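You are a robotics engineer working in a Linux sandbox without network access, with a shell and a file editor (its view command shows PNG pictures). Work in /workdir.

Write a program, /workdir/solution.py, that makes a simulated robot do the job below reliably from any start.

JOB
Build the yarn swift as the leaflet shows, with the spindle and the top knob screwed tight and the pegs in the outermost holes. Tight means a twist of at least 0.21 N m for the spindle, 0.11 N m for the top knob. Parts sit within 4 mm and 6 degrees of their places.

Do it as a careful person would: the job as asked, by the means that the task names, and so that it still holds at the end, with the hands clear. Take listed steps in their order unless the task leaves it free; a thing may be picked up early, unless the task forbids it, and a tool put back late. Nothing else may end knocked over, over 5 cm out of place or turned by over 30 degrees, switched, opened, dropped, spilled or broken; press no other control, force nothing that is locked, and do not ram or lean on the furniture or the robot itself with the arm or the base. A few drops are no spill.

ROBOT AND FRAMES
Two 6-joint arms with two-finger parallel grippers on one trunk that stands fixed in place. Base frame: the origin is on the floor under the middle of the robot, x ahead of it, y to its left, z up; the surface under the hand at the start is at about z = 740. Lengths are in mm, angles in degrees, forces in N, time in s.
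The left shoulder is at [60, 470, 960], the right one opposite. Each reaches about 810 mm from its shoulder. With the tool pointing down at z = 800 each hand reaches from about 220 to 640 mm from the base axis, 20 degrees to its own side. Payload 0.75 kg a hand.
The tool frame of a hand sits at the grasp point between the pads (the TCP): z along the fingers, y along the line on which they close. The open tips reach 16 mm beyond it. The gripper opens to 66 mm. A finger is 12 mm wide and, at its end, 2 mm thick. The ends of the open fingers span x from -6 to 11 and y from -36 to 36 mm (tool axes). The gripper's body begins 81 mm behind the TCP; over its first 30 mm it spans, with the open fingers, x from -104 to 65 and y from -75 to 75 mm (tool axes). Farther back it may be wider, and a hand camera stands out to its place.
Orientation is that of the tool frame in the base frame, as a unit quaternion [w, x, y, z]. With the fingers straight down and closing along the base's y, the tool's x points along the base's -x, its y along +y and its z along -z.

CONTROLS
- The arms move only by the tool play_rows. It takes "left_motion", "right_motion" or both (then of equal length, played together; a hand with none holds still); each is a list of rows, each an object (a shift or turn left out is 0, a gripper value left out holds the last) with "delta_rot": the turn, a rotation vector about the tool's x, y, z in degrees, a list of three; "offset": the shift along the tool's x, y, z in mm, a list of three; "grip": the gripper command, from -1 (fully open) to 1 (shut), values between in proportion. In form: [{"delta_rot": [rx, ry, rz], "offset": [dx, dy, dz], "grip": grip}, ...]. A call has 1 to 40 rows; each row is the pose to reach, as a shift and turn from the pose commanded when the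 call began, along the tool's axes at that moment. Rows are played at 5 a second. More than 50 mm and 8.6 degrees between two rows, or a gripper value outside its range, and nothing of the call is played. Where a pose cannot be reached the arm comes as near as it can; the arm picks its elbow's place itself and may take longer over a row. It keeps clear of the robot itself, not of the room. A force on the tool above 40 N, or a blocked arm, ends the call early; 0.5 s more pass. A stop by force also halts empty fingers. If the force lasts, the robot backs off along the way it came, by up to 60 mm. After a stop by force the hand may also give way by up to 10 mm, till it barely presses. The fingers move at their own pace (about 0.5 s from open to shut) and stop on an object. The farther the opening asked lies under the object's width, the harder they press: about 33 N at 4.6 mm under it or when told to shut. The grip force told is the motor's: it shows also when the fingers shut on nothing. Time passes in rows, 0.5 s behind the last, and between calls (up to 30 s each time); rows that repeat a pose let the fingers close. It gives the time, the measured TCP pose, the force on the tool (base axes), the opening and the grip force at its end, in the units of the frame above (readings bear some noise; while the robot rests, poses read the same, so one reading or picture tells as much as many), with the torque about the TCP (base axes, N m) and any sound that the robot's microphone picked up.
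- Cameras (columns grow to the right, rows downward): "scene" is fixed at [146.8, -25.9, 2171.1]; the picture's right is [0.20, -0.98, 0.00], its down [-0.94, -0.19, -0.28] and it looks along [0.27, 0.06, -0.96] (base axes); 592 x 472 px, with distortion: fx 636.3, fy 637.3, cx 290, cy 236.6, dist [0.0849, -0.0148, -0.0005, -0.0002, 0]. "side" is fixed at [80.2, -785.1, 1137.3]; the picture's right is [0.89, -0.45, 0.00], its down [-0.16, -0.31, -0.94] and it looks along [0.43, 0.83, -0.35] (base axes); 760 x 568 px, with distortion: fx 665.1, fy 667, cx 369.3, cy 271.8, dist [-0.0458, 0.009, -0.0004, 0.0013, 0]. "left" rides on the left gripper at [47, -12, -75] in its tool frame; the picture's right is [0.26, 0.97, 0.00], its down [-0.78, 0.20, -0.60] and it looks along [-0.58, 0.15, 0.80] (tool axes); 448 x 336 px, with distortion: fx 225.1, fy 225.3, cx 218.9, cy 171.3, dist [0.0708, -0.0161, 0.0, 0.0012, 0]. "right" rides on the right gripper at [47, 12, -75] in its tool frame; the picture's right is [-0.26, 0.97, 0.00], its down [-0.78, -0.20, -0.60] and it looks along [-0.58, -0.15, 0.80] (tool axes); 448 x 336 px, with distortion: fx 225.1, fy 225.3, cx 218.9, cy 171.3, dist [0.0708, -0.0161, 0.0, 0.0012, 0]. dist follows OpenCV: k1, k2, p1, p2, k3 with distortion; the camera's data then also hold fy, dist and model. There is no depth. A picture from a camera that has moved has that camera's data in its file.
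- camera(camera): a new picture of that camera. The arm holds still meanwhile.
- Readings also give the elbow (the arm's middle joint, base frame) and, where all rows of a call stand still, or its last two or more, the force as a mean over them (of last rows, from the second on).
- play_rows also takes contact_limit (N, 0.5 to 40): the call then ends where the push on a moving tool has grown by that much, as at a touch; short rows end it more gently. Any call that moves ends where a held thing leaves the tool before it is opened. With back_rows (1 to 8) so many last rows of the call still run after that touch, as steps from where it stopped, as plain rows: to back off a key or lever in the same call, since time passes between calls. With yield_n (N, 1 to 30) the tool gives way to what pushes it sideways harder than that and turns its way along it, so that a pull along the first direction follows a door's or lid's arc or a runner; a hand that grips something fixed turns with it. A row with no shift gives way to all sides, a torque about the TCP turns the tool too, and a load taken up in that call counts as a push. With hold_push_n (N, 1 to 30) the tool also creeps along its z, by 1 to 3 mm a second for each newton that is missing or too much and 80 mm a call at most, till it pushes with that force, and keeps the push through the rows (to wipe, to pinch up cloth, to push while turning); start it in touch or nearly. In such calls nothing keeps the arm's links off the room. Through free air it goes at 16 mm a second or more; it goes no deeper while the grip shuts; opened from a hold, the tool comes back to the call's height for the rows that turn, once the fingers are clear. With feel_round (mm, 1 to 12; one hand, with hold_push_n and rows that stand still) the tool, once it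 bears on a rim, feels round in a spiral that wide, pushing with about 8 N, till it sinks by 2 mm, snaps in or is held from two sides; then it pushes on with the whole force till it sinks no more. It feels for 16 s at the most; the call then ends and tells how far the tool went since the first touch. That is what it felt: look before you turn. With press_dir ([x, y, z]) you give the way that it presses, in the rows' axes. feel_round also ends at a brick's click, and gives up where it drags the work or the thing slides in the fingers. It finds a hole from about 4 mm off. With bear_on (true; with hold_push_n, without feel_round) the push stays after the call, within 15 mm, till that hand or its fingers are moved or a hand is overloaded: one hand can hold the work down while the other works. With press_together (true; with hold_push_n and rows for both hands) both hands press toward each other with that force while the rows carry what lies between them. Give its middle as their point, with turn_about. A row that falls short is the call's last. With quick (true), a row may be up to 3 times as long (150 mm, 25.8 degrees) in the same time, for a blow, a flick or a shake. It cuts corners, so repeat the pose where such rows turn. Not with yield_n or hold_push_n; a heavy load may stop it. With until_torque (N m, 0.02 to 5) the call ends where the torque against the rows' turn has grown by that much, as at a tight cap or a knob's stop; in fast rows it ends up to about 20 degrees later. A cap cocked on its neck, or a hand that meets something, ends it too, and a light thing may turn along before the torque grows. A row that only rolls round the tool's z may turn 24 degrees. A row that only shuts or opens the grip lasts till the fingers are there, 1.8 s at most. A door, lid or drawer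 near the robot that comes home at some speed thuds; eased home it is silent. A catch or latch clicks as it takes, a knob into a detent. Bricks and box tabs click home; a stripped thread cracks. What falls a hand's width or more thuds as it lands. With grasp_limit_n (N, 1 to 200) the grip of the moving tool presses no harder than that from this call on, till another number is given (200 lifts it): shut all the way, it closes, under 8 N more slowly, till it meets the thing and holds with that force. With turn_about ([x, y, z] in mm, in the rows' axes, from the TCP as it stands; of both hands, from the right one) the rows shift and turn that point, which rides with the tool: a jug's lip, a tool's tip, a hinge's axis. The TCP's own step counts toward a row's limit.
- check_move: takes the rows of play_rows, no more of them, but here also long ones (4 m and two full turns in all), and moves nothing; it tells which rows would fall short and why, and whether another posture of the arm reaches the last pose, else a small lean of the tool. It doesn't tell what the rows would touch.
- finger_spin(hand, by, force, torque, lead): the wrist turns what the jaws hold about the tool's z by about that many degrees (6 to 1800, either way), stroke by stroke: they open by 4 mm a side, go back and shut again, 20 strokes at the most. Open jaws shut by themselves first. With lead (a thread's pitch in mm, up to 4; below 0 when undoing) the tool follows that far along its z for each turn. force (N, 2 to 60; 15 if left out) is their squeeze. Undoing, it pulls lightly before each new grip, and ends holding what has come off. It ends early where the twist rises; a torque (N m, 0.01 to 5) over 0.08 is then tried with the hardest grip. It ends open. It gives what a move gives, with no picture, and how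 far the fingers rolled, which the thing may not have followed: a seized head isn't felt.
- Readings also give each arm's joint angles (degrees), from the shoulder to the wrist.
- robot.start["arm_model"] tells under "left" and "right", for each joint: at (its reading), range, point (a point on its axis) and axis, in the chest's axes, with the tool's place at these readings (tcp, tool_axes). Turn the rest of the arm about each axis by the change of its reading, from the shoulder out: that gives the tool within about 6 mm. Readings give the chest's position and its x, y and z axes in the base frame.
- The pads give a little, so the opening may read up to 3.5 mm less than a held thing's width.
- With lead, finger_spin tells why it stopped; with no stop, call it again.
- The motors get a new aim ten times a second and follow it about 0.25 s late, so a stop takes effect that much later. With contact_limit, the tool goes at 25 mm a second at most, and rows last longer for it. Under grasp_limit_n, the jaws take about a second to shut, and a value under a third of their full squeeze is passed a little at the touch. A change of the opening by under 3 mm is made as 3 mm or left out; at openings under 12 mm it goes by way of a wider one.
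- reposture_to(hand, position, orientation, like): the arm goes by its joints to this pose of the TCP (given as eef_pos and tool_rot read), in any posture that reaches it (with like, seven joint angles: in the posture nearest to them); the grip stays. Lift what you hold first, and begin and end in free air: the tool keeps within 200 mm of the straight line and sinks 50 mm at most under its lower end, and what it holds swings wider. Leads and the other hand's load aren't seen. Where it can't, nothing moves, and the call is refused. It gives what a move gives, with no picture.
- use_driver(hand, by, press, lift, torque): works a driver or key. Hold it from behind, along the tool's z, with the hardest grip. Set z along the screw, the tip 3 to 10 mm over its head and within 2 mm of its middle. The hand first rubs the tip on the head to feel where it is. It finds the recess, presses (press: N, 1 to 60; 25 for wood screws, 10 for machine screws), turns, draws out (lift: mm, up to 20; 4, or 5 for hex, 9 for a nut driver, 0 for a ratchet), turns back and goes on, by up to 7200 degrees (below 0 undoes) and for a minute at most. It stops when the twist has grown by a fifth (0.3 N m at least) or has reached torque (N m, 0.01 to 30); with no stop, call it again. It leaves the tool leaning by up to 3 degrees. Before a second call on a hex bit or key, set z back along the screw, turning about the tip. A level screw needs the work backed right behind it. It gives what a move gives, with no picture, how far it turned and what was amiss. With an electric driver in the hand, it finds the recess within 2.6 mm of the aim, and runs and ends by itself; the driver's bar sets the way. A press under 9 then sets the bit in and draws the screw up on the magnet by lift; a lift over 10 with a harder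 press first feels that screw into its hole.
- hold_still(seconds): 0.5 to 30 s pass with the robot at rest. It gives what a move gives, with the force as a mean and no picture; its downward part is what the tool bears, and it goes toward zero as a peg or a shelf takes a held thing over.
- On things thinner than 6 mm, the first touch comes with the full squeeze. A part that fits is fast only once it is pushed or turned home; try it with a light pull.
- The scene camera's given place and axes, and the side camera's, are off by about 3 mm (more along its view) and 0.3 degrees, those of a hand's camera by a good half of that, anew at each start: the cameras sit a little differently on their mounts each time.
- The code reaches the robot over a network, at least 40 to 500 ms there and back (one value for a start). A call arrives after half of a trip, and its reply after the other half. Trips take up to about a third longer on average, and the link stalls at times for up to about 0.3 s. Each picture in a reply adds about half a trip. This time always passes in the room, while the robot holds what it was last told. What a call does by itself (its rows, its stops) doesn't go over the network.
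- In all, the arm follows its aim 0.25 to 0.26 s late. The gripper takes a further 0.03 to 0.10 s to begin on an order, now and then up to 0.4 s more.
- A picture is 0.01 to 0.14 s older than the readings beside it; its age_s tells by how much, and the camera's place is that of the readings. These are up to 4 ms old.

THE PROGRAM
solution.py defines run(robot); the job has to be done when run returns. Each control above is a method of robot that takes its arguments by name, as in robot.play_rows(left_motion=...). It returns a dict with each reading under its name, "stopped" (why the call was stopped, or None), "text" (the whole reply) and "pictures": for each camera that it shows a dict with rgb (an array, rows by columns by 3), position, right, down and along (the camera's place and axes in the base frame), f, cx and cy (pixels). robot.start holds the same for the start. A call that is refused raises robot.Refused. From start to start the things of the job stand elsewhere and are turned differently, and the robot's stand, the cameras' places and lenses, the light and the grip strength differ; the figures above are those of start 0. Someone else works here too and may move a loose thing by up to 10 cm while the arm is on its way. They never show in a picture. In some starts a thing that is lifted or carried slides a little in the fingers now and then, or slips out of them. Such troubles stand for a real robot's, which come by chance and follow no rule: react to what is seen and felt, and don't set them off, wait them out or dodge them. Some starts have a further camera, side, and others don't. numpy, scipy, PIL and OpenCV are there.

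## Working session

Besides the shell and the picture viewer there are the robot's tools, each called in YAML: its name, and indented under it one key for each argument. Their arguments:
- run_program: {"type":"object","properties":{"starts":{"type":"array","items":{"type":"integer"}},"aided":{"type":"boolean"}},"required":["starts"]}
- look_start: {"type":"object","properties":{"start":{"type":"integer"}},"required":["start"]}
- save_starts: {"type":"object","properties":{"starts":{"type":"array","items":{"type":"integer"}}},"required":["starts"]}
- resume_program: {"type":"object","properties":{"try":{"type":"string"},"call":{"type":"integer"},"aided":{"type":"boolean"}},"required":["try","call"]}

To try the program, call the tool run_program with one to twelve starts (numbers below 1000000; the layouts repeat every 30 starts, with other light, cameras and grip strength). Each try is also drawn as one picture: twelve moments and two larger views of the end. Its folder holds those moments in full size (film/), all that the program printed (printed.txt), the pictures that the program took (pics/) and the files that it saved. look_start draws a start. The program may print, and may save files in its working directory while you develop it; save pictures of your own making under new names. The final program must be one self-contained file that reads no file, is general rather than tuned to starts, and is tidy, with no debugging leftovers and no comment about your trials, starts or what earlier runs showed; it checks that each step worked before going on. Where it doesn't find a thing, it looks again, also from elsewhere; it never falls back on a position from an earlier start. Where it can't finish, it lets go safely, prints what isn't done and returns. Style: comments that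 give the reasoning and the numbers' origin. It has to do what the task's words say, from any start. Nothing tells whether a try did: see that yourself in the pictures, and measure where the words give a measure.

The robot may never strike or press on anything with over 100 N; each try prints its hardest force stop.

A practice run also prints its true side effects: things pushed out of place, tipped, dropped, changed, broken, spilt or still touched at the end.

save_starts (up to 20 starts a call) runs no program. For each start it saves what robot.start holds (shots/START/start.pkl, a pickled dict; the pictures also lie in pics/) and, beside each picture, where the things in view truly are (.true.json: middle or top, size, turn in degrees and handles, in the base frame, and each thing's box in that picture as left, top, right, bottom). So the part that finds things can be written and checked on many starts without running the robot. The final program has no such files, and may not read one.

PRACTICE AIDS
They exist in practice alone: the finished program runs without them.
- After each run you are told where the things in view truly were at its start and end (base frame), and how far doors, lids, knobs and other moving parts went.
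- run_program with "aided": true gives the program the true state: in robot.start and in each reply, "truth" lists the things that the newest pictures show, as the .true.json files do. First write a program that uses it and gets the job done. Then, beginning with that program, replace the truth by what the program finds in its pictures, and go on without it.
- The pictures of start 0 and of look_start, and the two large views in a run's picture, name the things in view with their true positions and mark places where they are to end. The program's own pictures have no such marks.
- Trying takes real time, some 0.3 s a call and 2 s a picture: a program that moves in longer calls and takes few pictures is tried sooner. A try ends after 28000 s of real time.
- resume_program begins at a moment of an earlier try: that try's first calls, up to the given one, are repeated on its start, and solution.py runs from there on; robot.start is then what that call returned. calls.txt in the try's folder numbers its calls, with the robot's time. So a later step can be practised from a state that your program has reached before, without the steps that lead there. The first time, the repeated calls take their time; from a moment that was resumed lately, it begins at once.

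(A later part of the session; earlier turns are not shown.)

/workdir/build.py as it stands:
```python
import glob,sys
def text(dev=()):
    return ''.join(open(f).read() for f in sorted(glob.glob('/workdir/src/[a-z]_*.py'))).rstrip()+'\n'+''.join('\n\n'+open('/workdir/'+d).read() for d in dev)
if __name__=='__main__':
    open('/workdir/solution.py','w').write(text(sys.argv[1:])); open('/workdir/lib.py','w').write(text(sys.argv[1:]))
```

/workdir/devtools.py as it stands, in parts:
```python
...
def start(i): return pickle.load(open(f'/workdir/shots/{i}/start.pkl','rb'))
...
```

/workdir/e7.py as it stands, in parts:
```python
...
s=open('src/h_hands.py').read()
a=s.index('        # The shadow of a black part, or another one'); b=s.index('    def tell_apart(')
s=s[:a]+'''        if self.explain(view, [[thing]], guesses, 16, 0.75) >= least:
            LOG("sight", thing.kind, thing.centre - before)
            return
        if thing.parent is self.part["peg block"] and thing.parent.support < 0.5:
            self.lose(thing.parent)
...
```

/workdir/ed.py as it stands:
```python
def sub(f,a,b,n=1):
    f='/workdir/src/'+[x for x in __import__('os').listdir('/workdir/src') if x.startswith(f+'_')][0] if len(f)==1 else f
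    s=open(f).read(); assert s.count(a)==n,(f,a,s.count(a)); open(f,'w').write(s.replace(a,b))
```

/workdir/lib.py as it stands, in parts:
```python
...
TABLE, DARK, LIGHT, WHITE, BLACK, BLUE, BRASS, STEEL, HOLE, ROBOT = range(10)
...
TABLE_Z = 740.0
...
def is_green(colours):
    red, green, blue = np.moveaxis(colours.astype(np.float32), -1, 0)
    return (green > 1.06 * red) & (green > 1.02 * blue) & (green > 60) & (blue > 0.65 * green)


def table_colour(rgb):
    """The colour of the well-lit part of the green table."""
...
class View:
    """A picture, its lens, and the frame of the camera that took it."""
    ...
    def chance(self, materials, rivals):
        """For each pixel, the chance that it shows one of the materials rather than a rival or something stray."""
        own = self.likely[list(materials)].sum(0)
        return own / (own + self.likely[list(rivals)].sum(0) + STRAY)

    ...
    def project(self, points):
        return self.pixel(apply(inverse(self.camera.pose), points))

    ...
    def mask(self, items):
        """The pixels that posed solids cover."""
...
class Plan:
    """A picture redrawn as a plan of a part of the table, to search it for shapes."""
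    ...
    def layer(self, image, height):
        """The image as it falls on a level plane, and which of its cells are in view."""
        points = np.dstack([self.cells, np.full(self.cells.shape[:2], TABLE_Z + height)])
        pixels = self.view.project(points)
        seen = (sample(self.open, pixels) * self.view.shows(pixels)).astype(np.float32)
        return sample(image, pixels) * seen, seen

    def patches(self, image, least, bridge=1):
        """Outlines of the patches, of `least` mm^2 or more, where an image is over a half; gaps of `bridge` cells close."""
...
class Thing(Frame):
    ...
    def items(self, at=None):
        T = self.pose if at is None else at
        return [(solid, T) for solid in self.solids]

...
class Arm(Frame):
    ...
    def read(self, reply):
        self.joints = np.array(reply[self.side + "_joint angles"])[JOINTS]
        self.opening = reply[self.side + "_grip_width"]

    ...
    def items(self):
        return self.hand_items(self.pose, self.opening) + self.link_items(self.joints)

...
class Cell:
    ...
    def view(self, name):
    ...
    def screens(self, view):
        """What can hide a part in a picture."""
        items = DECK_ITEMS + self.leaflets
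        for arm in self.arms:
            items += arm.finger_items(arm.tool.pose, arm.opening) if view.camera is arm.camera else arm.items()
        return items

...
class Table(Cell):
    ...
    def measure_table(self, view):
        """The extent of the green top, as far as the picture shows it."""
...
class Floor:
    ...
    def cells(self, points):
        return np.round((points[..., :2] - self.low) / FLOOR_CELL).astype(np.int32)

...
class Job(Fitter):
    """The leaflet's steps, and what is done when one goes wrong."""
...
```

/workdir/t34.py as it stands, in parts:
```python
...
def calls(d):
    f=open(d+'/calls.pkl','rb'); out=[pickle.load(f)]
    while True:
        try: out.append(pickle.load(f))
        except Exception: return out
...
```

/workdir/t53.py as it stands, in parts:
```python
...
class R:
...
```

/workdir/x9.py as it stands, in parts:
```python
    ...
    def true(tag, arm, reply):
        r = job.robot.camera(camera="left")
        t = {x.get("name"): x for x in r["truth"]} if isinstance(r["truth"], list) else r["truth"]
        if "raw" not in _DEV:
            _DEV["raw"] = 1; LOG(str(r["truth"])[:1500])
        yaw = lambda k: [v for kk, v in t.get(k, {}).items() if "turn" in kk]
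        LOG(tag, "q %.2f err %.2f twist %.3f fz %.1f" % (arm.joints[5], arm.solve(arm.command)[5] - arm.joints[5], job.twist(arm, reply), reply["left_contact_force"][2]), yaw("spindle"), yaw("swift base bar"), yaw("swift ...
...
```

View /workdir/v/a.png

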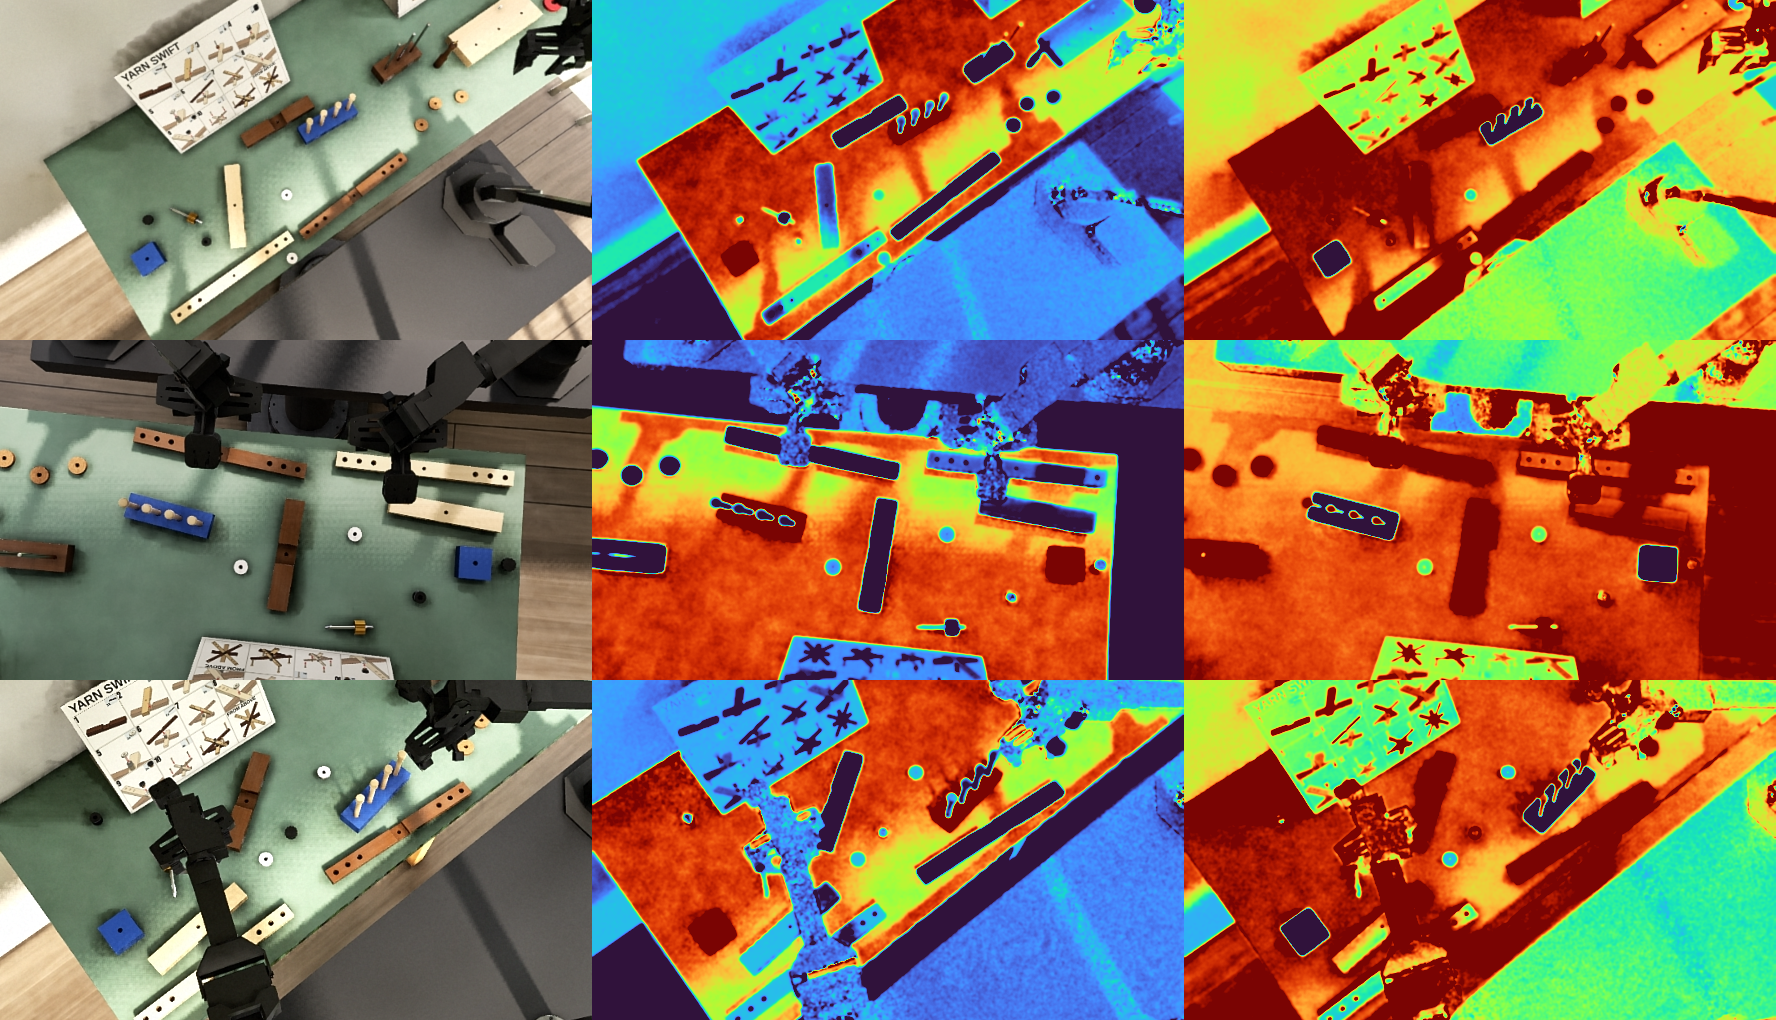

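```bash
cd /workdir; export OMP_NUM_THREADS=1 OPENBLAS_NUM_THREADS=1; cp -r src src_v2; cat > /tmp/e.py <<'EOF'
from ed import sub
sub('b', '''def classify(rgb):''', '''def sunlit(rgb):
    """Where sunlight bleaches the table. It keeps 0.9 of the table's green over red; paper and wood have 0.83 or less."""
    table = table_colour(rgb)
    red, green, blue = np.moveaxis(cv2.GaussianBlur(rgb.astype(np.float32), (0, 0), 1), -1, 0)
    return (green * table[0] > 0.87 * red * table[1]) & (green > np.maximum(blue, table[1]))


def classify(rgb):''')
sub('f', '''plan.patches(view.chance([WHITE, LIGHT], [TABLE]), 110 ** 2, 5)''', '''plan.patches(view.chance([WHITE, LIGHT], [TABLE]) * ~sunlit(view.rgb), 110 ** 2, 5)''')
sub('f', '''        for patch in plan.patches(view.chance([DARK, LIGHT, WHITE, BRASS, BLUE], [TABLE, BLACK]), 22 ** 2):
''', '''        foreign = view.chance([DARK, LIGHT, WHITE, BRASS, BLUE], [TABLE, BLACK]) * ~sunlit(view.rgb)
        for patch in plan.patches(foreign, 22 ** 2):
''')
EOF
cat ed.py; PYTHONPATH=. python3 /tmp/e.py; python3 build.py dev_log.py; python3 t54.py 178 210 290 68 263; python3 - <<'EOF'
import cv2,numpy as np
ims=[cv2.imread('/workdir/v/s_%s.png'%s) for s in (178,210,290)]
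cv2.imwrite('/workdir/v/a.png',np.hstack(ims))
EOF
```

```text
def sub(f,a,b,n=1):
    f='/workdir/src/'+[x for x in __import__('os').listdir('/workdir/src') if x.startswith(f+'_')][0] if len(f)==1 else f
    s=open(f).read(); assert s.count(a)==n,(f,a,s.count(a)); open(f,'w').write(s.replace(a,b))
5 290: spindle off 862
034_start68: CLUT [[330, -316]]
```

View /workdir/v/a.png

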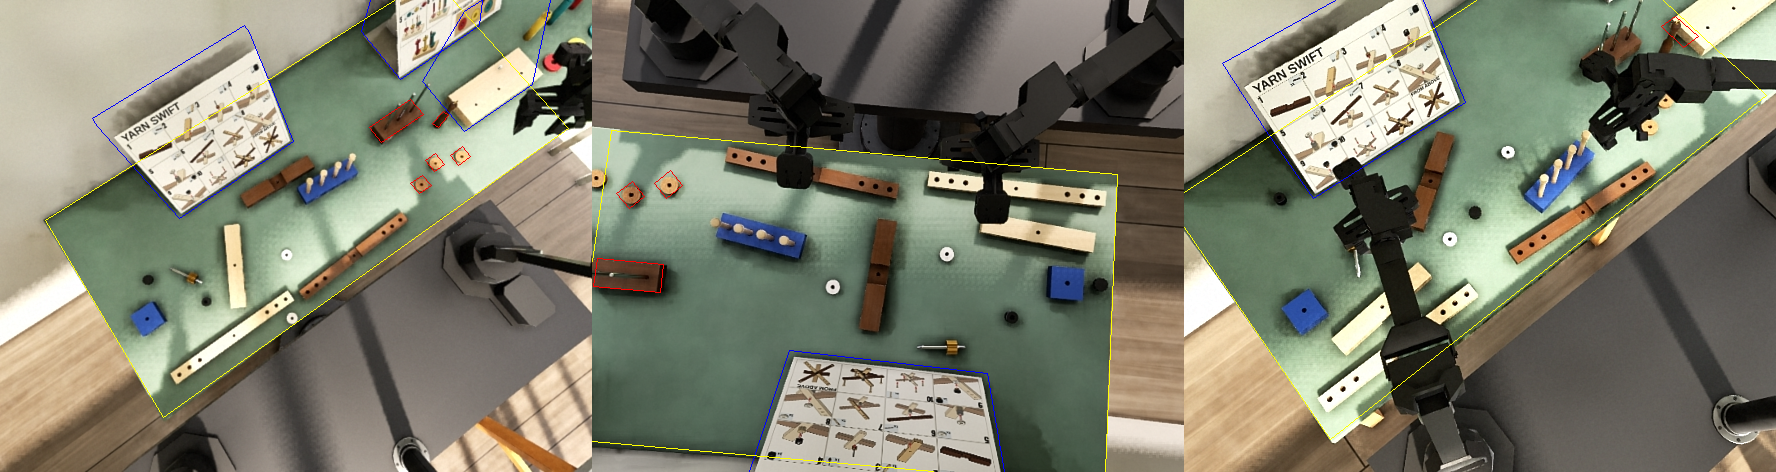

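```bash
cd /workdir; export OMP_NUM_THREADS=1 OPENBLAS_NUM_THREADS=1; cat > t56.py <<'EOF'
"""The table's extent with and without the sunlit mask."""
from t53 import *
import os
from multiprocessing import Pool
def load(src):
    if src.isdigit(): st=pickle.load(open('shots/%s/start.pkl'%src,'rb')); pic=st['pictures']['scene']; last=st
    else:
        f=open(src+'/calls.pkl','rb'); st=pickle.load(f); last=st
        while True:
            n,k,r=pickle.load(f)
            if n=='camera': pic=r['pictures']['scene']; break
            last=r
    c=Job(R(st))
    for a in c.arms: a.read(last)
    return c,View(pic,c.cameras['scene'])
def extent(c,view,img):
    plan = Plan(view, (100, -1000), (1200, 1000), c.screens(view), 5)
    green, seen = plan.layer(img.astype(np.float32), 0)
    ahead = np.abs(plan.cells[0, :, 1]) < 550
    rows = np.nonzero((green.sum(1) > seen.sum(1) / 6 + 3) & (green @ ahead > 5))[0]
    columns = np.nonzero(green[rows].sum(0) > seen[rows].sum(0) / 6 + 3)[0]
    return np.r_[plan.cells[rows[0], columns[0]], plan.cells[rows[-1], columns[-1]]]
def one(src):
    try: c,v=load(src)
    except Exception as e: return None
    g=is_green(v.colour) * v.chance([TABLE], [WHITE, BLACK])
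    a=extent(c,v,g); b=extent(c,v,np.maximum(g,sunlit(v.rgb))); d=extent(c,v,np.maximum(g,sunlit(v.rgb)*is_green(v.colour)))
    return int(src.split('start')[-1]),a,b,d
if __name__=='__main__':
    runs={}
    for s in sorted(glob.glob('runs/03[1-9]_start*')+glob.glob('runs/0[4-9]*_start*')):
        if os.path.exists(s+'/log.txt') and open(s+'/log.txt').read(3) in ('[3 ','[2 ','[4 '): runs[s.split('start')[1]]=s
    src=list(runs.values())+sorted((s for s in os.listdir('shots') if int(s)>=200),key=int)
    with Pool(2) as p: res=[r for r in p.map(one,src,1) if r]
    print(len(res))
    for n,a,b,d in res:
        same=np.array([x[1] for x in res if x[0]%30==n%30]); med=np.median(same,0)
        if np.abs(a-b).max()>6 or a[0]-med[0]>6: print(n,'old',a,'sun',b-a,'sun&green',d-a,'median',med)
EOF
time python3 t56.py
```

```text
149
5 old [ 220 -915  910  645] sun [0 0 0 0] sun&green [0 0 0 0] median [ 210. -495.  905.  645.]
75 old [ 210 -985  900  490] sun [  0 -15   0   0] sun&green [  0 -15   0   0] median [ 210. -815.  905.  495.]
78 old [ 210 -620  885  590] sun [  0 -10  15   0] sun&green [  0 -10   0   0] median [ 210.  -592.5  900.   597.5]
108 old [ 220 -560  900  590] sun [ 0 -5  0  0] sun&green [ 0 -5  0  0] median [ 210.  -592.5  900.   597.5]
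114 old [ 270 -535  940  605] sun [0 0 0 0] sun&green [0 0 0 0] median [ 260. -510.  940.  595.]
132 old [ 205 -650  860  450] sun [  0 -10   0   0] sun&green [  0 -10   0   0] median [ 192.5 -700.   847.5  445. ]
133 old [ 215 -900  900  495] sun [  0 -20   0   0] sun&green [  0 -20   0   0] median [ 210. -825.  900.  495.]
135 old [ 210 -950  905  505] sun [  0   0 140   0] sun&green [0 0 0 0] median [ 210. -815.  905.  495.]
136 old [ 205 -785  900  550] sun [  0 -10   0   0] sun&green [  0 -10   0   0] median [  205. -1000.   900.   550.]
139 old [ 210 -735  915  500] sun [  0   0 115   0] sun&green [0 0 0 0] median [ 210. -760.  910.  500.]
140 old [  265 -1000   955   640] sun [ -5   0 240   0] sun&green [-5  0  0  0] median [ 260.  -655.   950.   647.5]
141 old [ 220 -745  900  485] sun [ 0 -5  0  0] sun&green [ 0 -5  0  0] median [ 210.  -682.5  900.   492.5]
200 old [ 260 -655  945  650] sun [   0 -150    0    0] sun&green [   0 -150    0    0] median [ 260.  -655.   950.   647.5]
210 old [ 265 -670  945  490] sun [  0 -30   0   0] sun&green [  0 -30   0   0] median [ 260. -645.  945.  490.]
212 old [ 205 -620  850  450] sun [0 0 0 0] sun&green [0 0 0 0] median [ 195. -700.  845.  450.]
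214 old [ 200 -665  885  520] sun [  0 -10   0   0] sun&green [  0 -10   0   0] median [ 207.5 -950.   890.   545. ]
223 old [ 220 -945  900  495] sun [  0 -15   0   0] sun&green [  0 -15   0   0] median [ 210. -825.  900.  495.]
224 old [ 210 -970  900  495] sun [  0 -10   0   0] sun&green [  0 -10   0   0] median [ 210. -945.  905.  495.]
227 old [ 210 -565  850  610] sun [ 0 -5  0  0] sun&green [ 0 -5  0  0] median [ 195.  -707.5  845.   647.5]
232 old [ 260 -770  955  545] sun [  0 -10 115   0] sun&green [0 0 0 0] median [ 265. -640.  955.  545.]
233 old [ 210 -780  900  600] sun [  0 -35   0   0] sun&green [  0 -25   0   0] median [ 205. -665.  900.  595.]
234 old [ 270 -435  840  595] sun [ -5 -20   0   0] sun&green [0 0 0 0] median [ 260. -510.  940.  595.]
251 old [ 225 -725  920  450] sun [0 0 0 0] sun&green [0 0 0 0] median [ 205.  -780.   897.5  442.5]
252 old [ 190 -815  855  445] sun [  0 -10   0   0] sun&green [  0 -10   0   0] median [ 192.5 -700.   847.5  445. ]
255 old [ 210 -795  900  495] sun [  0 -15 150   0] sun&green [  0 -15   0   0] median [ 210. -815.  905.  495.]
257 old [ 215 -540  845  650] sun [ 0 -5  0  0] sun&green [ 0 -5  0  0] median [ 195.  -707.5  845.   647.5]
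259 old [ 210 -760  895  490] sun [  0 -10   0   0] sun&green [  0 -10   0   0] median [ 210. -760.  910.  500.]
267 old [ 210 -780  900  590] sun [  0 -10   0   0] sun&green [  0 -10   0   0] median [ 210. -670.  900.  595.]
279 old [ 245 -675  855  545] sun [-20 -10   0   0] sun&green [-20 -10   0   0] median [ 190. -630.  850.  545.]
290 old [ 260 -655  930  645] sun [   0 -180    0    0] sun&green [   0 -180    0    0] median [ 260.  -655.   950.   647.5]
293 old [ 205 -880  885  590] sun [  0 -10   0   0] sun&green [  0 -10   0   0] median [ 205. -665.  900.  595.]
296 old [  220 -1000   885   495] sun [0 0 0 0] sun&green [0 0 0 0] median [ 210. -795.  900.  495.]
real	0m8.303s
user	0m14.842s
sys	0m0.945s
```

```bash
cd /workdir; export OMP_NUM_THREADS=1 OPENBLAS_NUM_THREADS=1; python3 t54.py 279 234; python3 - <<'EOF'
import cv2,numpy as np
ims=[cv2.imread('/workdir/v/s_%s.png'%s) for s in (279,234)]
cv2.imwrite('/workdir/v/a.png',np.hstack(ims))
EOF
```

```text
2 234: knob off 62, 0 leaflets
```

View /workdir/v/a.png

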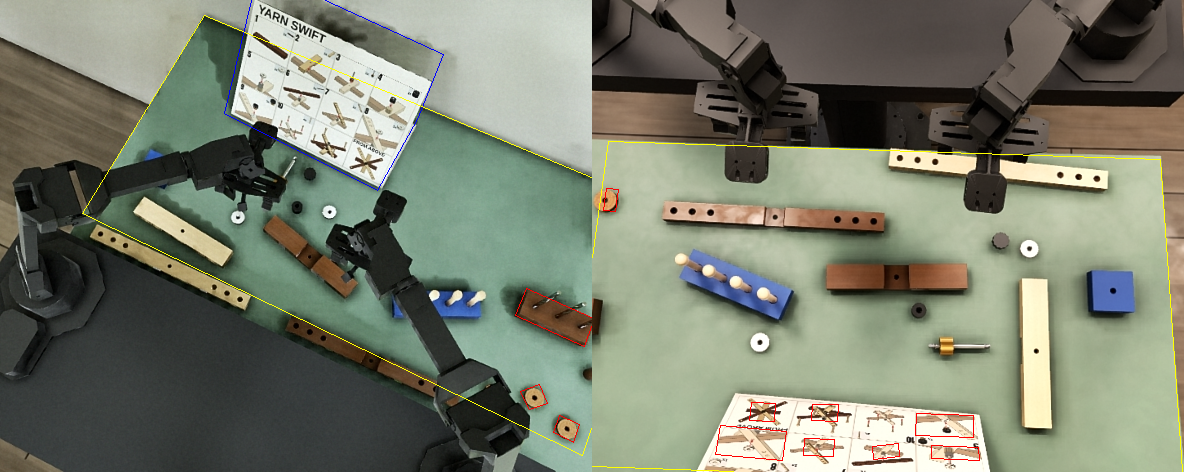

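```bash
cd /workdir; grep -n "leaflets" mc/sv0.txt | cut -c1-140; grep -n "self.low\|self.high\|\.leaflets\|\.clutter" src/*.py | cut -c1-190; grep -n "LEAFLET" -B2 -A2 src/c_world.py src/a_geometry.py | head -30
```

```text
3:036_start113: 0 leaflets, LEAF [[595.0, -141.0]]
7:203: 0 leaflets, LEAF [[598.0, -144.0]]
22:233: dark arm off 28, 0 leaflets, LEAF [[597.0, -141.0]]
32:250: spindle off 783, 0 leaflets, LEAF [[598.0, -36.0]]
39:263: 0 leaflets
55:293: knob off 751, 0 leaflets, LEAF [[592.0, -148.0]]
src/a_geometry.py:204:        self.low = np.array([c.min(0) for c in self.corners]).reshape(-1, 3)
src/a_geometry.py:205:        self.high = np.array([c.max(0) for c in self.corners]).reshape(-1, 3)
src/a_geometry.py:209:        apart = np.maximum(self.low[:, None] - other.high, other.low - self.high[:, None]).max(2)
src/e_cell.py:25:        self.things, self.leaflets, self.clutter = [], [], []
src/e_cell.py:58:        items = DECK_ITEMS + self.leaflets
src/e_cell.py:94:        return DECK_ITEMS + self.leaflets + self.clutter + [item for thing in things for item in thing.items()]
src/f_survey.py:40:        self.low = self.high = None
src/f_survey.py:60:        self.low, self.high = plan.cells[rows[0], columns[0]], plan.cells[rows[-1], columns[-1]]
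src/f_survey.py:64:        self.leaflets = []
src/f_survey.py:65:        plan = Plan(view, self.low, self.high, self.hidden(view), 3)
src/f_survey.py:73:                self.leaflets.append((wedge, pose([*a, TABLE_Z]) @ spin(heading(b - a) - 90)))
src/f_survey.py:77:        plan, self.clutter = Plan(view, self.low + 8, self.high - 8, self.hidden(view), 3), []
src/f_survey.py:84:                self.clutter.append((Solid(corners, TABLE, False), STILL))
src/f_survey.py:87:        plan = Plan(view, self.low, self.high + 60, [], 60)
src/f_survey.py:92:                self.clutter.append((TALL_TILE if Bodies([(TALL_TILE, at)]).gap(parts, 90) == 90 else SUNK_TILE, at))
src/f_survey.py:106:        low, high = np.maximum(low, self.low), np.minimum(high, self.high)
src/f_survey.py:269:        on_table = (place + span > self.low + 20).all() and (place - span < self.high - 20).all()
src/g_grips.py:178:        self.low = table.low - 300
src/g_grips.py:179:        free = np.zeros(np.int32((table.high + 300 - self.low) / FLOOR_CELL), np.uint8)
src/g_grips.py:187:        return np.round((points[..., :2] - self.low) / FLOOR_CELL).astype(np.int32)
src/h_hands.py:15:        places = np.array([(x, y, TABLE_Z) for x in np.arange(self.low[0], self.high[0], 15)
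src/h_hands.py:16:                           for y in np.arange(self.low[1], self.high[1], 15)])
src/i_fits.py:56:            miss = self.lower(arm, carrier.pose @ seat, entry + 12, 8, True)
src/i_fits.py:61:                miss = self.lower(arm, carrier.pose @ seat, min(entry + over, miss[2] - 1), 2, True)
src/i_fits.py:98:                    height = self.lower(arm, carrier.pose @ seat, stage, 2 if stage > entry - 20 else 5)[2]
src/i_fits.py:122:        went = all(self.lower(arm, bar.pose @ seat, stage, 2)[2] < stage + 5 for stage in (PEG_DEPTH - 7, 0))
src/i_fits.py:126:        self.lower(arm, bar.pose @ seat, PEG_DEPTH + 9, 3)
src/i_fits.py:130:            self.lower(arm, bar.pose @ dipped(seat, PLAY) @ seat @ pose(axes=rot([*rock, 0])), 3, 2)
src/j_job.py:39:        places = np.array([(x, y, TABLE_Z) for x in np.arange(self.low[0], self.high[0], 10)
src/j_job.py:40:                           for y in np.arange(self.low[1], self.high[1], 10)])
src/a_geometry.py-168-ROD_TOP = 111                        # of the screwed-in spindle, over the table
src/a_geometry.py-169-# The section (x, z) of a leaflet on its stand, with 12 mm to spare; it leans back from its lower edge.
src/a_geometry.py:170:LEAFLET = ((-12, 0), (205, 0), (205, 277), (182, 277))
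src/a_geometry.py-171-
src/a_geometry.py-172-
```

```bash
cd /workdir; export OMP_NUM_THREADS=1 OPENBLAS_NUM_THREADS=1; cat > t57.py <<'EOF'
"""Paper's green over red against the table's, in all pictures."""
from t56 import *
import json
def one(src):
    try: c,v=load(src)
    except Exception as e: return None
    n=int(src.split('start')[-1])
    tj=json.load(open('shots/%d/pics/000_scene.true.json'%(n%30))) if os.path.exists('shots/%d/pics/000_scene.true.json'%(n%30)) else None
    c.measure_table(v)
    plan = Plan(v, (600,-300), (900,500), c.screens(v), 3)
    ps=plan.patches(v.chance([WHITE, LIGHT], [TABLE]), 90 ** 2, 5)
    if not ps: return n,None
    p=max(ps,key=cv2.contourArea)
    px=v.project(np.c_[p,np.full(len(p),TABLE_Z)]).astype(np.int32)
    m=np.zeros(v.rgb.shape[:2],np.uint8); cv2.fillPoly(m,[px],1); m=cv2.erode(m,np.ones((9,9)))>0
    col=cv2.GaussianBlur(v.rgb.astype(np.float32),(0,0),1)[m]
    col=col[col[:,2]>=np.percentile(col[:,2],50)]
    t=table_colour(v.rgb)
    return n,(t[1]/t[0],t[1]/t[2],np.median(col[:,1]/col[:,0]),np.median(col[:,1]/col[:,2]),t[1],np.median(col[:,1]),sunlit(v.rgb)[m].mean())
if __name__=='__main__':
    runs={}
    for s in sorted(glob.glob('runs/03[1-9]_start*')+glob.glob('runs/0[4-9]*_start*')):
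        if os.path.exists(s+'/log.txt') and open(s+'/log.txt').read(3) in ('[3 ','[2 ','[4 '): runs[s.split('start')[1]]=s
    src=list(runs.values())+sorted((s for s in os.listdir('shots') if int(s)>=200),key=int)
    with Pool(2) as p: res=[r for r in p.map(one,src,1) if r]
    print([n for n,r in res if r is None])
    res=[(n,r) for n,r in res if r]
    for key in (lambda x:-x[1][2]/x[1][0], lambda x:-x[1][2]):
        res.sort(key=key)
        for n,r in res[:14]: print(n,'table g/r %.3f g/b %.3f paper g/r %.3f g/b %.3f  g %d %d  sunlit %.2f'%r,'rel %.3f'%(r[2]/r[0]))
        print()
EOF
time python3 t57.py
```

```text
[]
234 table g/r 1.082 g/b 1.203 paper g/r 0.998 g/b 1.062  g 184 253  sunlit 0.65 rel 0.922
255 table g/r 1.113 g/b 1.255 paper g/r 0.999 g/b 1.046  g 187 253  sunlit 0.66 rel 0.897
135 table g/r 1.136 g/b 1.157 paper g/r 0.999 g/b 1.024  g 192 253  sunlit 0.58 rel 0.879
232 table g/r 1.132 g/b 1.224 paper g/r 0.991 g/b 1.070  g 180 234  sunlit 0.48 rel 0.875
140 table g/r 1.145 g/b 1.174 paper g/r 1.001 g/b 1.049  g 182 243  sunlit 0.48 rel 0.874
139 table g/r 1.144 g/b 1.175 paper g/r 1.000 g/b 1.001  g 215 254  sunlit 0.43 rel 0.874
253 table g/r 1.122 g/b 1.174 paper g/r 0.975 g/b 1.057  g 175 247  sunlit 0.24 rel 0.869
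203 table g/r 1.151 g/b 1.188 paper g/r 0.997 g/b 1.044  g 183 247  sunlit 0.11 rel 0.866
78 table g/r 1.153 g/b 1.183 paper g/r 0.996 g/b 1.045  g 181 242  sunlit 0.10 rel 0.864
270 table g/r 1.177 g/b 1.138 paper g/r 1.016 g/b 1.020  g 173 247  sunlit 0.07 rel 0.863
258 table g/r 1.159 g/b 1.188 paper g/r 0.999 g/b 1.027  g 190 253  sunlit 0.00 rel 0.862
14 table g/r 1.123 g/b 1.160 paper g/r 0.963 g/b 1.046  g 174 240  sunlit 0.00 rel 0.858
9 table g/r 1.132 g/b 1.242 paper g/r 0.971 g/b 1.060  g 154 218  sunlit 0.01 rel 0.857
261 table g/r 1.105 g/b 1.263 paper g/r 0.947 g/b 1.084  g 168 237  sunlit 0.02 rel 0.857

39 table g/r 1.237 g/b 1.218 paper g/r 1.046 g/b 1.038  g 162 241  sunlit 0.00 rel 0.845
209 table g/r 1.268 g/b 1.136 paper g/r 1.045 g/b 1.016  g 175 249  sunlit 0.00 rel 0.824
288 table g/r 1.244 g/b 1.124 paper g/r 1.041 g/b 1.019  g 163 228  sunlit 0.00 rel 0.837
269 table g/r 1.241 g/b 1.181 paper g/r 1.039 g/b 1.044  g 170 248  sunlit 0.00 rel 0.838
134 table g/r 1.288 g/b 1.119 paper g/r 1.038 g/b 1.023  g 179 251  sunlit 0.00 rel 0.806
241 table g/r 1.296 g/b 1.102 paper g/r 1.035 g/b 1.013  g 162 247  sunlit 0.00 rel 0.798
226 table g/r 1.234 g/b 1.111 paper g/r 1.033 g/b 1.005  g 190 248  sunlit 0.00 rel 0.838
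299 table g/r 1.291 g/b 1.063 paper g/r 1.032 g/b 0.986  g 151 226  sunlit 0.00 rel 0.800
64 table g/r 1.297 g/b 1.152 paper g/r 1.029 g/b 1.033  g 144 226  sunlit 0.00 rel 0.793
271 table g/r 1.222 g/b 1.158 paper g/r 1.027 g/b 1.024  g 154 232  sunlit 0.00 rel 0.841
293 table g/r 1.264 g/b 1.165 paper g/r 1.027 g/b 1.027  g 134 210  sunlit 0.00 rel 0.813
279 table g/r 1.274 g/b 1.153 paper g/r 1.026 g/b 1.028  g 158 235  sunlit 0.00 rel 0.806
298 table g/r 1.287 g/b 1.180 paper g/r 1.025 g/b 1.029  g 157 245  sunlit 0.00 rel 0.796
249 table g/r 1.236 g/b 1.152 paper g/r 1.025 g/b 1.030  g 152 227  sunlit 0.00 rel 0.829

real	0m7.755s
user	0m14.016s
sys	0m0.783s
```

```bash
cd /workdir; export OMP_NUM_THREADS=1 OPENBLAS_NUM_THREADS=1; cat > /tmp/e.py <<'EOF'
from ed import sub
sub('b', '''    """Where sunlight bleaches the table. It keeps 0.9 of the table's green over red; paper and wood have 0.83 or less."""
    table = table_colour(rgb)
    red, green, blue = np.moveaxis(cv2.GaussianBlur(rgb.astype(np.float32), (0, 0), 1), -1, 0)
    return (green * table[0] > 0.87 * red * table[1]) & (green > np.maximum(blue, table[1]))
''', '''    """Where sunlight bleaches the table. It keeps 0.9 of its green over red; paper has 0.83 of that, or is burnt out."""
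    table = table_colour(rgb)
    red, green, blue = np.moveaxis(cv2.GaussianBlur(rgb.astype(np.float32), (0, 0), 1), -1, 0)
    return (green > max(1.025, 0.87 * table[1] / table[0]) * red) & (green > np.maximum(blue, table[1]))
''')
EOF
PYTHONPATH=. python3 /tmp/e.py; python3 build.py dev_log.py; cat > t58.py <<'EOF'
from t56 import *
def hue(c,least):
    red, green, blue = np.moveaxis(c.astype(np.float32), -1, 0)
    return (green > 1.06 * red) & (green > 1.02 * blue) & (green > least) & (blue > 0.65 * green)
def one(src):
    try: c,v=load(src)
    except Exception as e: return None
    ch=v.chance([TABLE], [WHITE, BLACK]); s=sunlit(v.rgb); bl=cv2.blur(v.colour,(3,3))
    a=extent(c,v,is_green(v.colour)*ch)
    b=extent(c,v,hue(bl,25)*np.maximum(ch,s))
    d=extent(c,v,hue(bl,25)*np.maximum(v.chance([TABLE],[WHITE]),s))
    return int(src.split('start')[-1]),a,b,d
if __name__=='__main__':
    runs={}
    for s in sorted(glob.glob('runs/03[1-9]_start*')+glob.glob('runs/0[4-9]*_start*')):
        if os.path.exists(s+'/log.txt') and open(s+'/log.txt').read(3) in ('[3 ','[2 ','[4 '): runs[s.split('start')[1]]=s
    src=list(runs.values())+sorted((s for s in os.listdir('shots') if int(s)>=200),key=int)
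    with Pool(2) as p: res=[r for r in p.map(one,src,1) if r]
    print(len(res))
    for n,a,b,d in res:
        same=np.array([x[1] for x in res if x[0]%30==n%30]); med=np.median(same,0)
        k=[0,2,3]
        if np.abs(a-b)[k].max()>6 or np.abs(a-d)[k].max()>6 or a[0]-med[0]>6: print(n,'old',a,'dim',b-a,'dim,noblack',d-a,'median',med)
EOF
python3 t58.py; python3 - <<'EOF'
import pickle,numpy as np
r=pickle.load(open('/workdir/shots/279/start.pkl','rb'))['pictures']['scene']['rgb']
for p in ((270,318),(265,325),(300,345),(100,245),(150,275),(200,330),(280,300)): print(p,r[p[1]-1:p[1]+2,p[0]-1:p[0]+2].reshape(-1,3).mean(0).round())
EOF
```

```text
149
13 old [  210 -1000   900   495] dim [0 0 5 0] dim,noblack [ 0  0 10  0] median [ 210. -825.  900.  495.]
7 old [ 210 -575  860  605] dim [0 0 0 0] dim,noblack [ 0  0 10  0] median [ 207.5 -625.   895.   597.5]
5 old [ 220 -915  910  645] dim [0 0 5 0] dim,noblack [0 0 5 0] median [ 210. -495.  905.  645.]
9 old [ 195 -560  850  545] dim [-20 -10   0   0] dim,noblack [-20 -10   0   0] median [ 190. -630.  850.  545.]
32 old [ 185 -700  820  455] dim [ 0  0  0 -5] dim,noblack [ 0  0 10 -5] median [ 195. -700.  845.  450.]
39 old [ 185 -630  845  535] dim [-5  0 10  0] dim,noblack [-10   0  10   0] median [ 190. -630.  850.  545.]
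62 old [  200 -1000   845   450] dim [ 0  0 10  0] dim,noblack [ 0  0 10  0] median [ 195. -700.  845.  450.]
77 old [ 195 -730  845  645] dim [-10  -5   5   0] dim,noblack [-15  -5   5   0] median [ 195.  -707.5  845.   647.5]
78 old [ 210 -620  885  590] dim [  0 -10   0   0] dim,noblack [  0 -10  15   0] median [ 210.  -592.5  900.   597.5]
108 old [ 220 -560  900  590] dim [ 0 -5  5  0] dim,noblack [-5  0 10  0] median [ 210.  -592.5  900.   597.5]
114 old [ 270 -535  940  605] dim [0 0 0 0] dim,noblack [ 0  0 30  0] median [ 260. -510.  940.  595.]
115 old [ 200 -755  850  550] dim [-5  0  5  0] dim,noblack [-25   0   5   0] median [ 200. -745.  850.  545.]
130 old [ 195 -720  855  595] dim [-5  0  0  0] dim,noblack [-10  -5   5   0] median [ 205. -720.  860.  595.]
132 old [ 205 -650  860  450] dim [  0 -10   5   0] dim,noblack [  0 -10   5   0] median [ 192.5 -700.   847.5  445. ]
133 old [ 215 -900  900  495] dim [  0 -20   5   0] dim,noblack [  0 -20  15   0] median [ 210. -825.  900.  495.]
141 old [ 220 -745  900  485] dim [ 0 -5  0  0] dim,noblack [ 0 -5 15  0] median [ 210.  -682.5  900.   492.5]
178 old [  210 -1000   895   500] dim [0 0 5 0] dim,noblack [ 0  0 10  0] median [ 207.5 -922.5  897.5  500. ]
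200 old [ 260 -655  945  650] dim [   0 -150    5    0] dim,noblack [   0 -150   20    0] median [ 260.  -655.   950.   647.5]
201 old [ 205 -585  885  485] dim [ 0  0 10  0] dim,noblack [ 0  0 15  0] median [ 210.  -682.5  900.   492.5]
205 old [ 195 -490  855  545] dim [-5  0  0  0] dim,noblack [-20 -10   0   0] median [ 200. -745.  850.  545.]
206 old [ 205 -795  900  495] dim [ 0  0 10  0] dim,noblack [ 0  0 10  0] median [ 210. -795.  900.  495.]
208 old [ 210 -720  895  500] dim [ 0 -5  5  0] dim,noblack [-5 -5 10  0] median [ 207.5 -922.5  897.5  500. ]
210 old [ 265 -670  945  490] dim [  0 -30  10   0] dim,noblack [ -5 -30  10   0] median [ 260. -645.  945.  490.]
212 old [ 205 -620  850  450] dim [ 0  0 15  0] dim,noblack [ 0  0 15  0] median [ 195. -700.  845.  450.]
213 old [ 210 -595  895  600] dim [0 0 5 0] dim,noblack [ 0  0 10  0] median [ 212.5 -525.   905.   600. ]
215 old [ 210 -445  890  650] dim [0 0 0 0] dim,noblack [ 0  0 15  0] median [ 210. -495.  905.  645.]
219 old [ 185 -620  805  550] dim [-10  -5   0   0] dim,noblack [-15  -5   0   0] median [ 190. -630.  850.  545.]
220 old [  195 -1000   860   585] dim [-15   0   0   0] dim,noblack [-15   0   0   0] median [ 205. -720.  860.  595.]
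222 old [ 190 -565  840  445] dim [-5  0  5  0] dim,noblack [-10  -5  10   0] median [ 192.5 -700.   847.5  445. ]
223 old [ 220 -945  900  495] dim [  0 -15   0   0] dim,noblack [ -5 -10  15   0] median [ 210. -825.  900.  495.]
227 old [ 210 -565  850  610] dim [  0 -15   5   0] dim,noblack [  0 -85  10   0] median [ 195.  -707.5  845.   647.5]
231 old [  205 -1000   885   495] dim [ 0  0 15  0] dim,noblack [ 0  0 15  0] median [ 210.  -682.5  900.   492.5]
234 old [ 270 -435  840  595] dim [0 0 0 0] dim,noblack [0 0 0 0] median [ 260. -510.  940.  595.]
236 old [ 210 -720  740  500] dim [0 0 0 0] dim,noblack [ -5   0 165   0] median [ 210. -795.  900.  495.]
237 old [ 215 -860  895  590] dim [-5 -5  5  0] dim,noblack [-5 -5 15  0] median [ 210. -670.  900.  595.]
242 old [ 195 -755  795  445] dim [-10  -5   0   0] dim,noblack [-10  -5  10   5] median [ 195. -700.  845.  450.]
247 old [ 210 -630  900  600] dim [ 0 -5  5  0] dim,noblack [ 0 -5 10  0] median [ 207.5 -625.   895.   597.5]
249 old [ 190 -790  850  545] dim [ -5 -10  10   0] dim,noblack [-15 -15  10   0] median [ 190. -630.  850.  545.]
251 old [ 225 -725  920  450] dim [0 0 0 0] dim,noblack [0 0 0 0] median [ 205.  -780.   897.5  442.5]
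252 old [ 190 -815  855  445] dim [-10 -85   5   0] dim,noblack [-10 -90   5   0] median [ 192.5 -700.   847.5  445. ]
257 old [ 215 -540  845  650] dim [  0 -40  10   0] dim,noblack [  0 -40  15   0] median [ 195.  -707.5  845.   647.5]
263 old [ 210 -665  900  600] dim [ 0 -5  5  0] dim,noblack [-5 -5 10  0] median [ 205. -665.  900.  595.]
268 old [ 210 -845  895  490] dim [ 0  0 10  0] dim,noblack [ 0  0 10  0] median [ 207.5 -922.5  897.5  500. ]
272 old [ 185 -680  845  455] dim [ 0 -5 10  0] dim,noblack [ 0 -5 10  0] median [ 195. -700.  845.  450.]
274 old [ 210 -930  885  550] dim [ 5 -5 15  0] dim,noblack [ 0 -5 25  0] median [ 207.5 -950.   890.   545. ]
279 old [ 245 -675  855  545] dim [-45 -10   5   0] dim,noblack [-45 -10   5   0] median [ 190. -630.  850.  545.]
282 old [ 195 -750  720  445] dim [-5  0  0  0] dim,noblack [-10   0 175   0] median [ 192.5 -700.   847.5  445. ]
287 old [ 190 -965  840  640] dim [-5 -5 10 -5] dim,noblack [-5 -5 15 -5] median [ 195.  -707.5  845.   647.5]
288 old [ 205 -685  870  600] dim [ 0 -5 35  0] dim,noblack [-5 -5 60  0] median [ 210.  -592.5  900.   597.5]
290 old [ 260 -655  930  645] dim [   0 -180   10    0] dim,noblack [   0 -180   20    0] median [ 260.  -655.   950.   647.5]
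293 old [ 205 -880  885  590] dim [  0 -10  15   0] dim,noblack [ -5 -15  15   0] median [ 205. -665.  900.  595.]
294 old [ 260 -500  925  600] dim [0 0 0 0] dim,noblack [ 0 -5 20  0] median [ 260. -510.  940.  595.]
295 old [ 195 -600  850  545] dim [-10 -10   5   0] dim,noblack [-15 -10   5   0] median [ 200. -745.  850.  545.]
296 old [  220 -1000   885   495] dim [-5  0 15  0] dim,noblack [-5  0 25  0] median [ 210. -795.  900.  495.]
(270, 318) [74. 98. 77.]
(265, 325) [56. 75. 60.]
(300, 345) [47. 55. 51.]
(100, 245) [ 7. 12.  6.]
(150, 275) [42. 45. 44.]
(200, 330) [48. 53. 51.]
(280, 300) [100. 135. 108.]
```

```bash
cd /workdir; sed -n 1,40p src/h_hands.py; sed -n 28,80p src/j_job.py; sed -n 168,205p src/g_grips.py; python3 - <<'EOF'
import json
for n in (9,39+0 if False else 9,):
    t=json.load(open('/workdir/shots/9/pics/000_scene.true.json'))
    L=t if isinstance(t,list) else list(t.values())[0]
    for x in (L if isinstance(L,list) else t.items()): print(str(x)[:170])
EOF
```

```text
# ---------------------------------------------------------------- taking up and setting down

# By how many degrees a part may pivot in the jaws from one picture to the next, where that is less than
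# for a bar: a small one has no lever, and a peg hangs from its head.
PIVOT = {"washer": 0, "spacer": 0, "knob": 0, "peg": 0.5}


class Hands(Table):
    """Taking parts up and setting them down."""
    reserved = []                          # the floor that the swift needs

    def spots(self, thing, near, besides):
        """Free resting poses for a part, the roomiest of those near a place first, and no two much alike."""
        floor = Floor(self, self.standing([thing]) + self.reserved + list(besides))
        places = np.array([(x, y, TABLE_Z) for x in np.arange(self.low[0], self.high[0], 15)
                           for y in np.arange(self.low[1], self.high[1], 15)])
        rest, period = ATTITUDES[thing.kind][0]
        yaws = np.arange(0, period, 15 if thing.kind in BARS else 30)
        room = np.array([floor.room(places, footprint(thing.items(spin(yaw) @ rest))) for yaw in yaws])
        cost = (1 - np.minimum(room, 45) / 45) ** 2 + np.linalg.norm((places - near)[:, :2], axis=1) / 400
        cost[room < 15] = np.inf
        while cost.min() < np.inf:
            k, i = np.unravel_index(cost.argmin(), cost.shape)
            yield cost[k, i], pose(places[i]) @ spin(yaws[k]) @ rest
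            cost[k, np.linalg.norm(places - places[i], axis=1) < 50] = np.inf

    def relay(self, start, goal, limit=np.inf, besides=(), enough=0):
        """The best stance on the table, or a good `enough` one, by way of which a part gets to its goal under `limit`."""
        best, near = (limit, None), (start.at[:3, 3] + goal.at[:3, 3]) / 2
        for n, (cost, at) in enumerate(self.spots(start.thing, near, besides)):
            if cost >= best[0] or (best[1] and best[0] < enough) or n > (60 if best[1] or limit < np.inf else 400):
                break
            stance = Stance(self, start.thing, at, besides=besides)
            cost += goal.link(stance, best[0] - cost)[0]
            if cost < best[0]:
                best = min(best, (cost + start.link(stance, best[0] - cost)[0], stance), key=first)
        return best[1]

    def sight(self, arm, thing, least=0.4):
        """Measure a resting part from where the hand is; at `least` that share of its outline has to show."""
            return np.inf
        room = Bodies([(solid, pose(place)) for solid in SWEEP]).gap(fixed, 40)
        # A hand reaches 570 mm from its shoulder pointing down, and farther the more it leans.
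        lean = min(max(norm((self.part["peg block"].place - arm.shoulder)[:2]),
                       norm((place - arm.shoulder)[:2]) - PEG_HOLES[-1], 570) - 570 for arm in self.arms)
        return max(0, 1 - spare / 25) + 3 * (1 - room / 40) ** 2 + (lean / 50) ** 2 if room > 8 else np.inf

    def choose_site(self):
        """The pose of the base bar at which the swift is best reached and the fewest parts are in its way."""
        loose = self.loose()
        fixed = self.standing(loose)
        places = np.array([(x, y, TABLE_Z) for x in np.arange(self.low[0], self.high[0], 10)
                           for y in np.arange(self.low[1], self.high[1], 10)])
        bodies = Bodies(fixed)
        cost = np.array([self.site_cost(place, bodies) for place in places])
        places, cost = places[cost < np.inf], cost[cost < np.inf]
        floor, floors = Floor(self, fixed), {t: Floor(self, t.items(), 300) for t in loose if t is not self.base}
        best = (np.inf, None)
        for yaw in range(0, 180 if len(places) else 0, 10):
            outlines = [footprint([(solid, spin(yaw))]) for solid in SITE_FLOOR]
            whole = np.vstack(outlines + [outlines[-1] * share for share in (0.3, 0.65)])
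            room = floor.room(places, whole)
            total = cost + np.where(room > 5, np.maximum(0, 1 - room / 30), np.inf)
            for thing, own in floors.items():
                room = own.room(places, outlines[0] if thing.kind == "foot bar" else whole)
                # Moving a part aside costs more the larger it is; a tight fit costs a little.
                total += (0.8 + thing.reach / 100) * np.where(room < 12, 1, 0.3 * np.maximum(0, 1 - room / 40))
            best = min(best, (total.min(), pose(places[total.argmin()]) @ spin(yaw)), key=first)
        if best[0] == np.inf:
            raise Trouble("there is no room for the swift")
        LOG("site", best[0], best[1][:3, 3], heading(best[1][:, 0]))
        return best[1]

    def hemmed_in(self, thing, site):
        """Whether the finished swift, however its arms are turned, would keep the hands from a part."""
        column = [(cylinder(32, 0, 126, TABLE, 0, False), site)]
        for turn in range(0, 90, 15) if thing in (self.washers[1], self.part["knob"]) else (None,):
            arms = [item for kind, k in (("dark arm", 0), ("light arm", 90)) if turn is not None
                    for item in self.part[kind].items(raised(site, 74) @ spin(turn + k))]
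            if Stance(self, thing, thing.pose, besides=column + arms).ease() < 2:
                return False
        return True

    def clear(self, site, floor, but):
        """Move aside the parts that lie on some of the site's floor, or that the swift would hem in."""
        self.reserved = [(solid, site) for solid in SITE_FLOOR]
        needed, sweep = Bodies([(solid, site) for solid in floor]), [(SWEEP[0], site)]
        for thing in self.loose():
            in_the_way = Bodies(thing.items()).gap(needed, 7) < 7
            if thing is not but and (in_the_way or (thing.reach < 30 and self.hemmed_in(thing, site))):
                start, goal = self.resting_stance(thing), self.goal(thing, raised(site, 130), 0)
                late = thing in (self.washers[1], self.part["knob"])
                stance = (late and self.relay(start, goal, 4 + start.ease(), sweep) or self.relay(start, goal)
        # A peg would have to be laid down, and could roll away.
        if min(direct, limit) < RELAY or (self.thing.kind == "peg" and self.thing.parent):
            return direct
        return min(direct, RELAY + self.ease() + other.ease())


class Floor:
    """A map of the table that tells how far each place is from the nearest of some solids or from its edge."""

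    def __init__(self, table, items, edge=0):
        self.low = table.low - 300
        free = np.zeros(np.int32((table.high + 300 - self.low) / FLOOR_CELL), np.uint8)
        (x0, y0), (x1, y1) = (self.cells(corner) for corner in (table.low - edge, table.high + edge))
        free[x0:x1, y0:y1] = 1
        for solid, T in items:
            cv2.fillConvexPoly(free, cv2.convexHull(self.cells(apply(T, solid.corners))[:, ::-1].copy()), 0)
        self.distance = cv2.distanceTransform(free, cv2.DIST_L2, 5) * FLOOR_CELL

    def cells(self, points):
        return np.round((points[..., :2] - self.low) / FLOOR_CELL).astype(np.int32)

    def room(self, places, outline):
        """For each place, the least distance of an outline's points when it is moved there."""
        i, j = np.moveaxis(self.cells(places[:, None, :2] + outline[:, :2]), -1, 0)
        return self.distance[i.clip(0, self.distance.shape[0] - 1), j.clip(0, self.distance.shape[1] - 1)].min(1)


def footprint(items):
    """Points 12 mm apart round the shadow of some solids."""
    hull = cv2.convexHull(np.vstack([apply(T, s.corners)[:, :2] for s, T in items]).astype(np.float32))[:, 0]
    sides = zip(hull, np.roll(hull, 1, 0))
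    return np.vstack([np.linspace(a, b, int(norm(b - a) / 12) + 1, endpoint=False) for a, b in sides])


('time_s', 0.0)
('things', [{'name': 'swift base bar', 'centre': [381.0, 17.0, 752.0], 'size': [250.0, 44.0, 24.0], 'yaw': 75.0, 'tilt': 0, 'foot_top_z': [740.0, 764.0], 'box': [273, 195
('time_s', 0.0)
('things', [{'name': 'swift base bar', 'centre': [381.0, 17.0, 752.0], 'size': [250.0, 44.0, 24.0], 'yaw': 75.0, 'tilt': 0, 'foot_top_z': [740.0, 764.0], 'box': [273, 195
```

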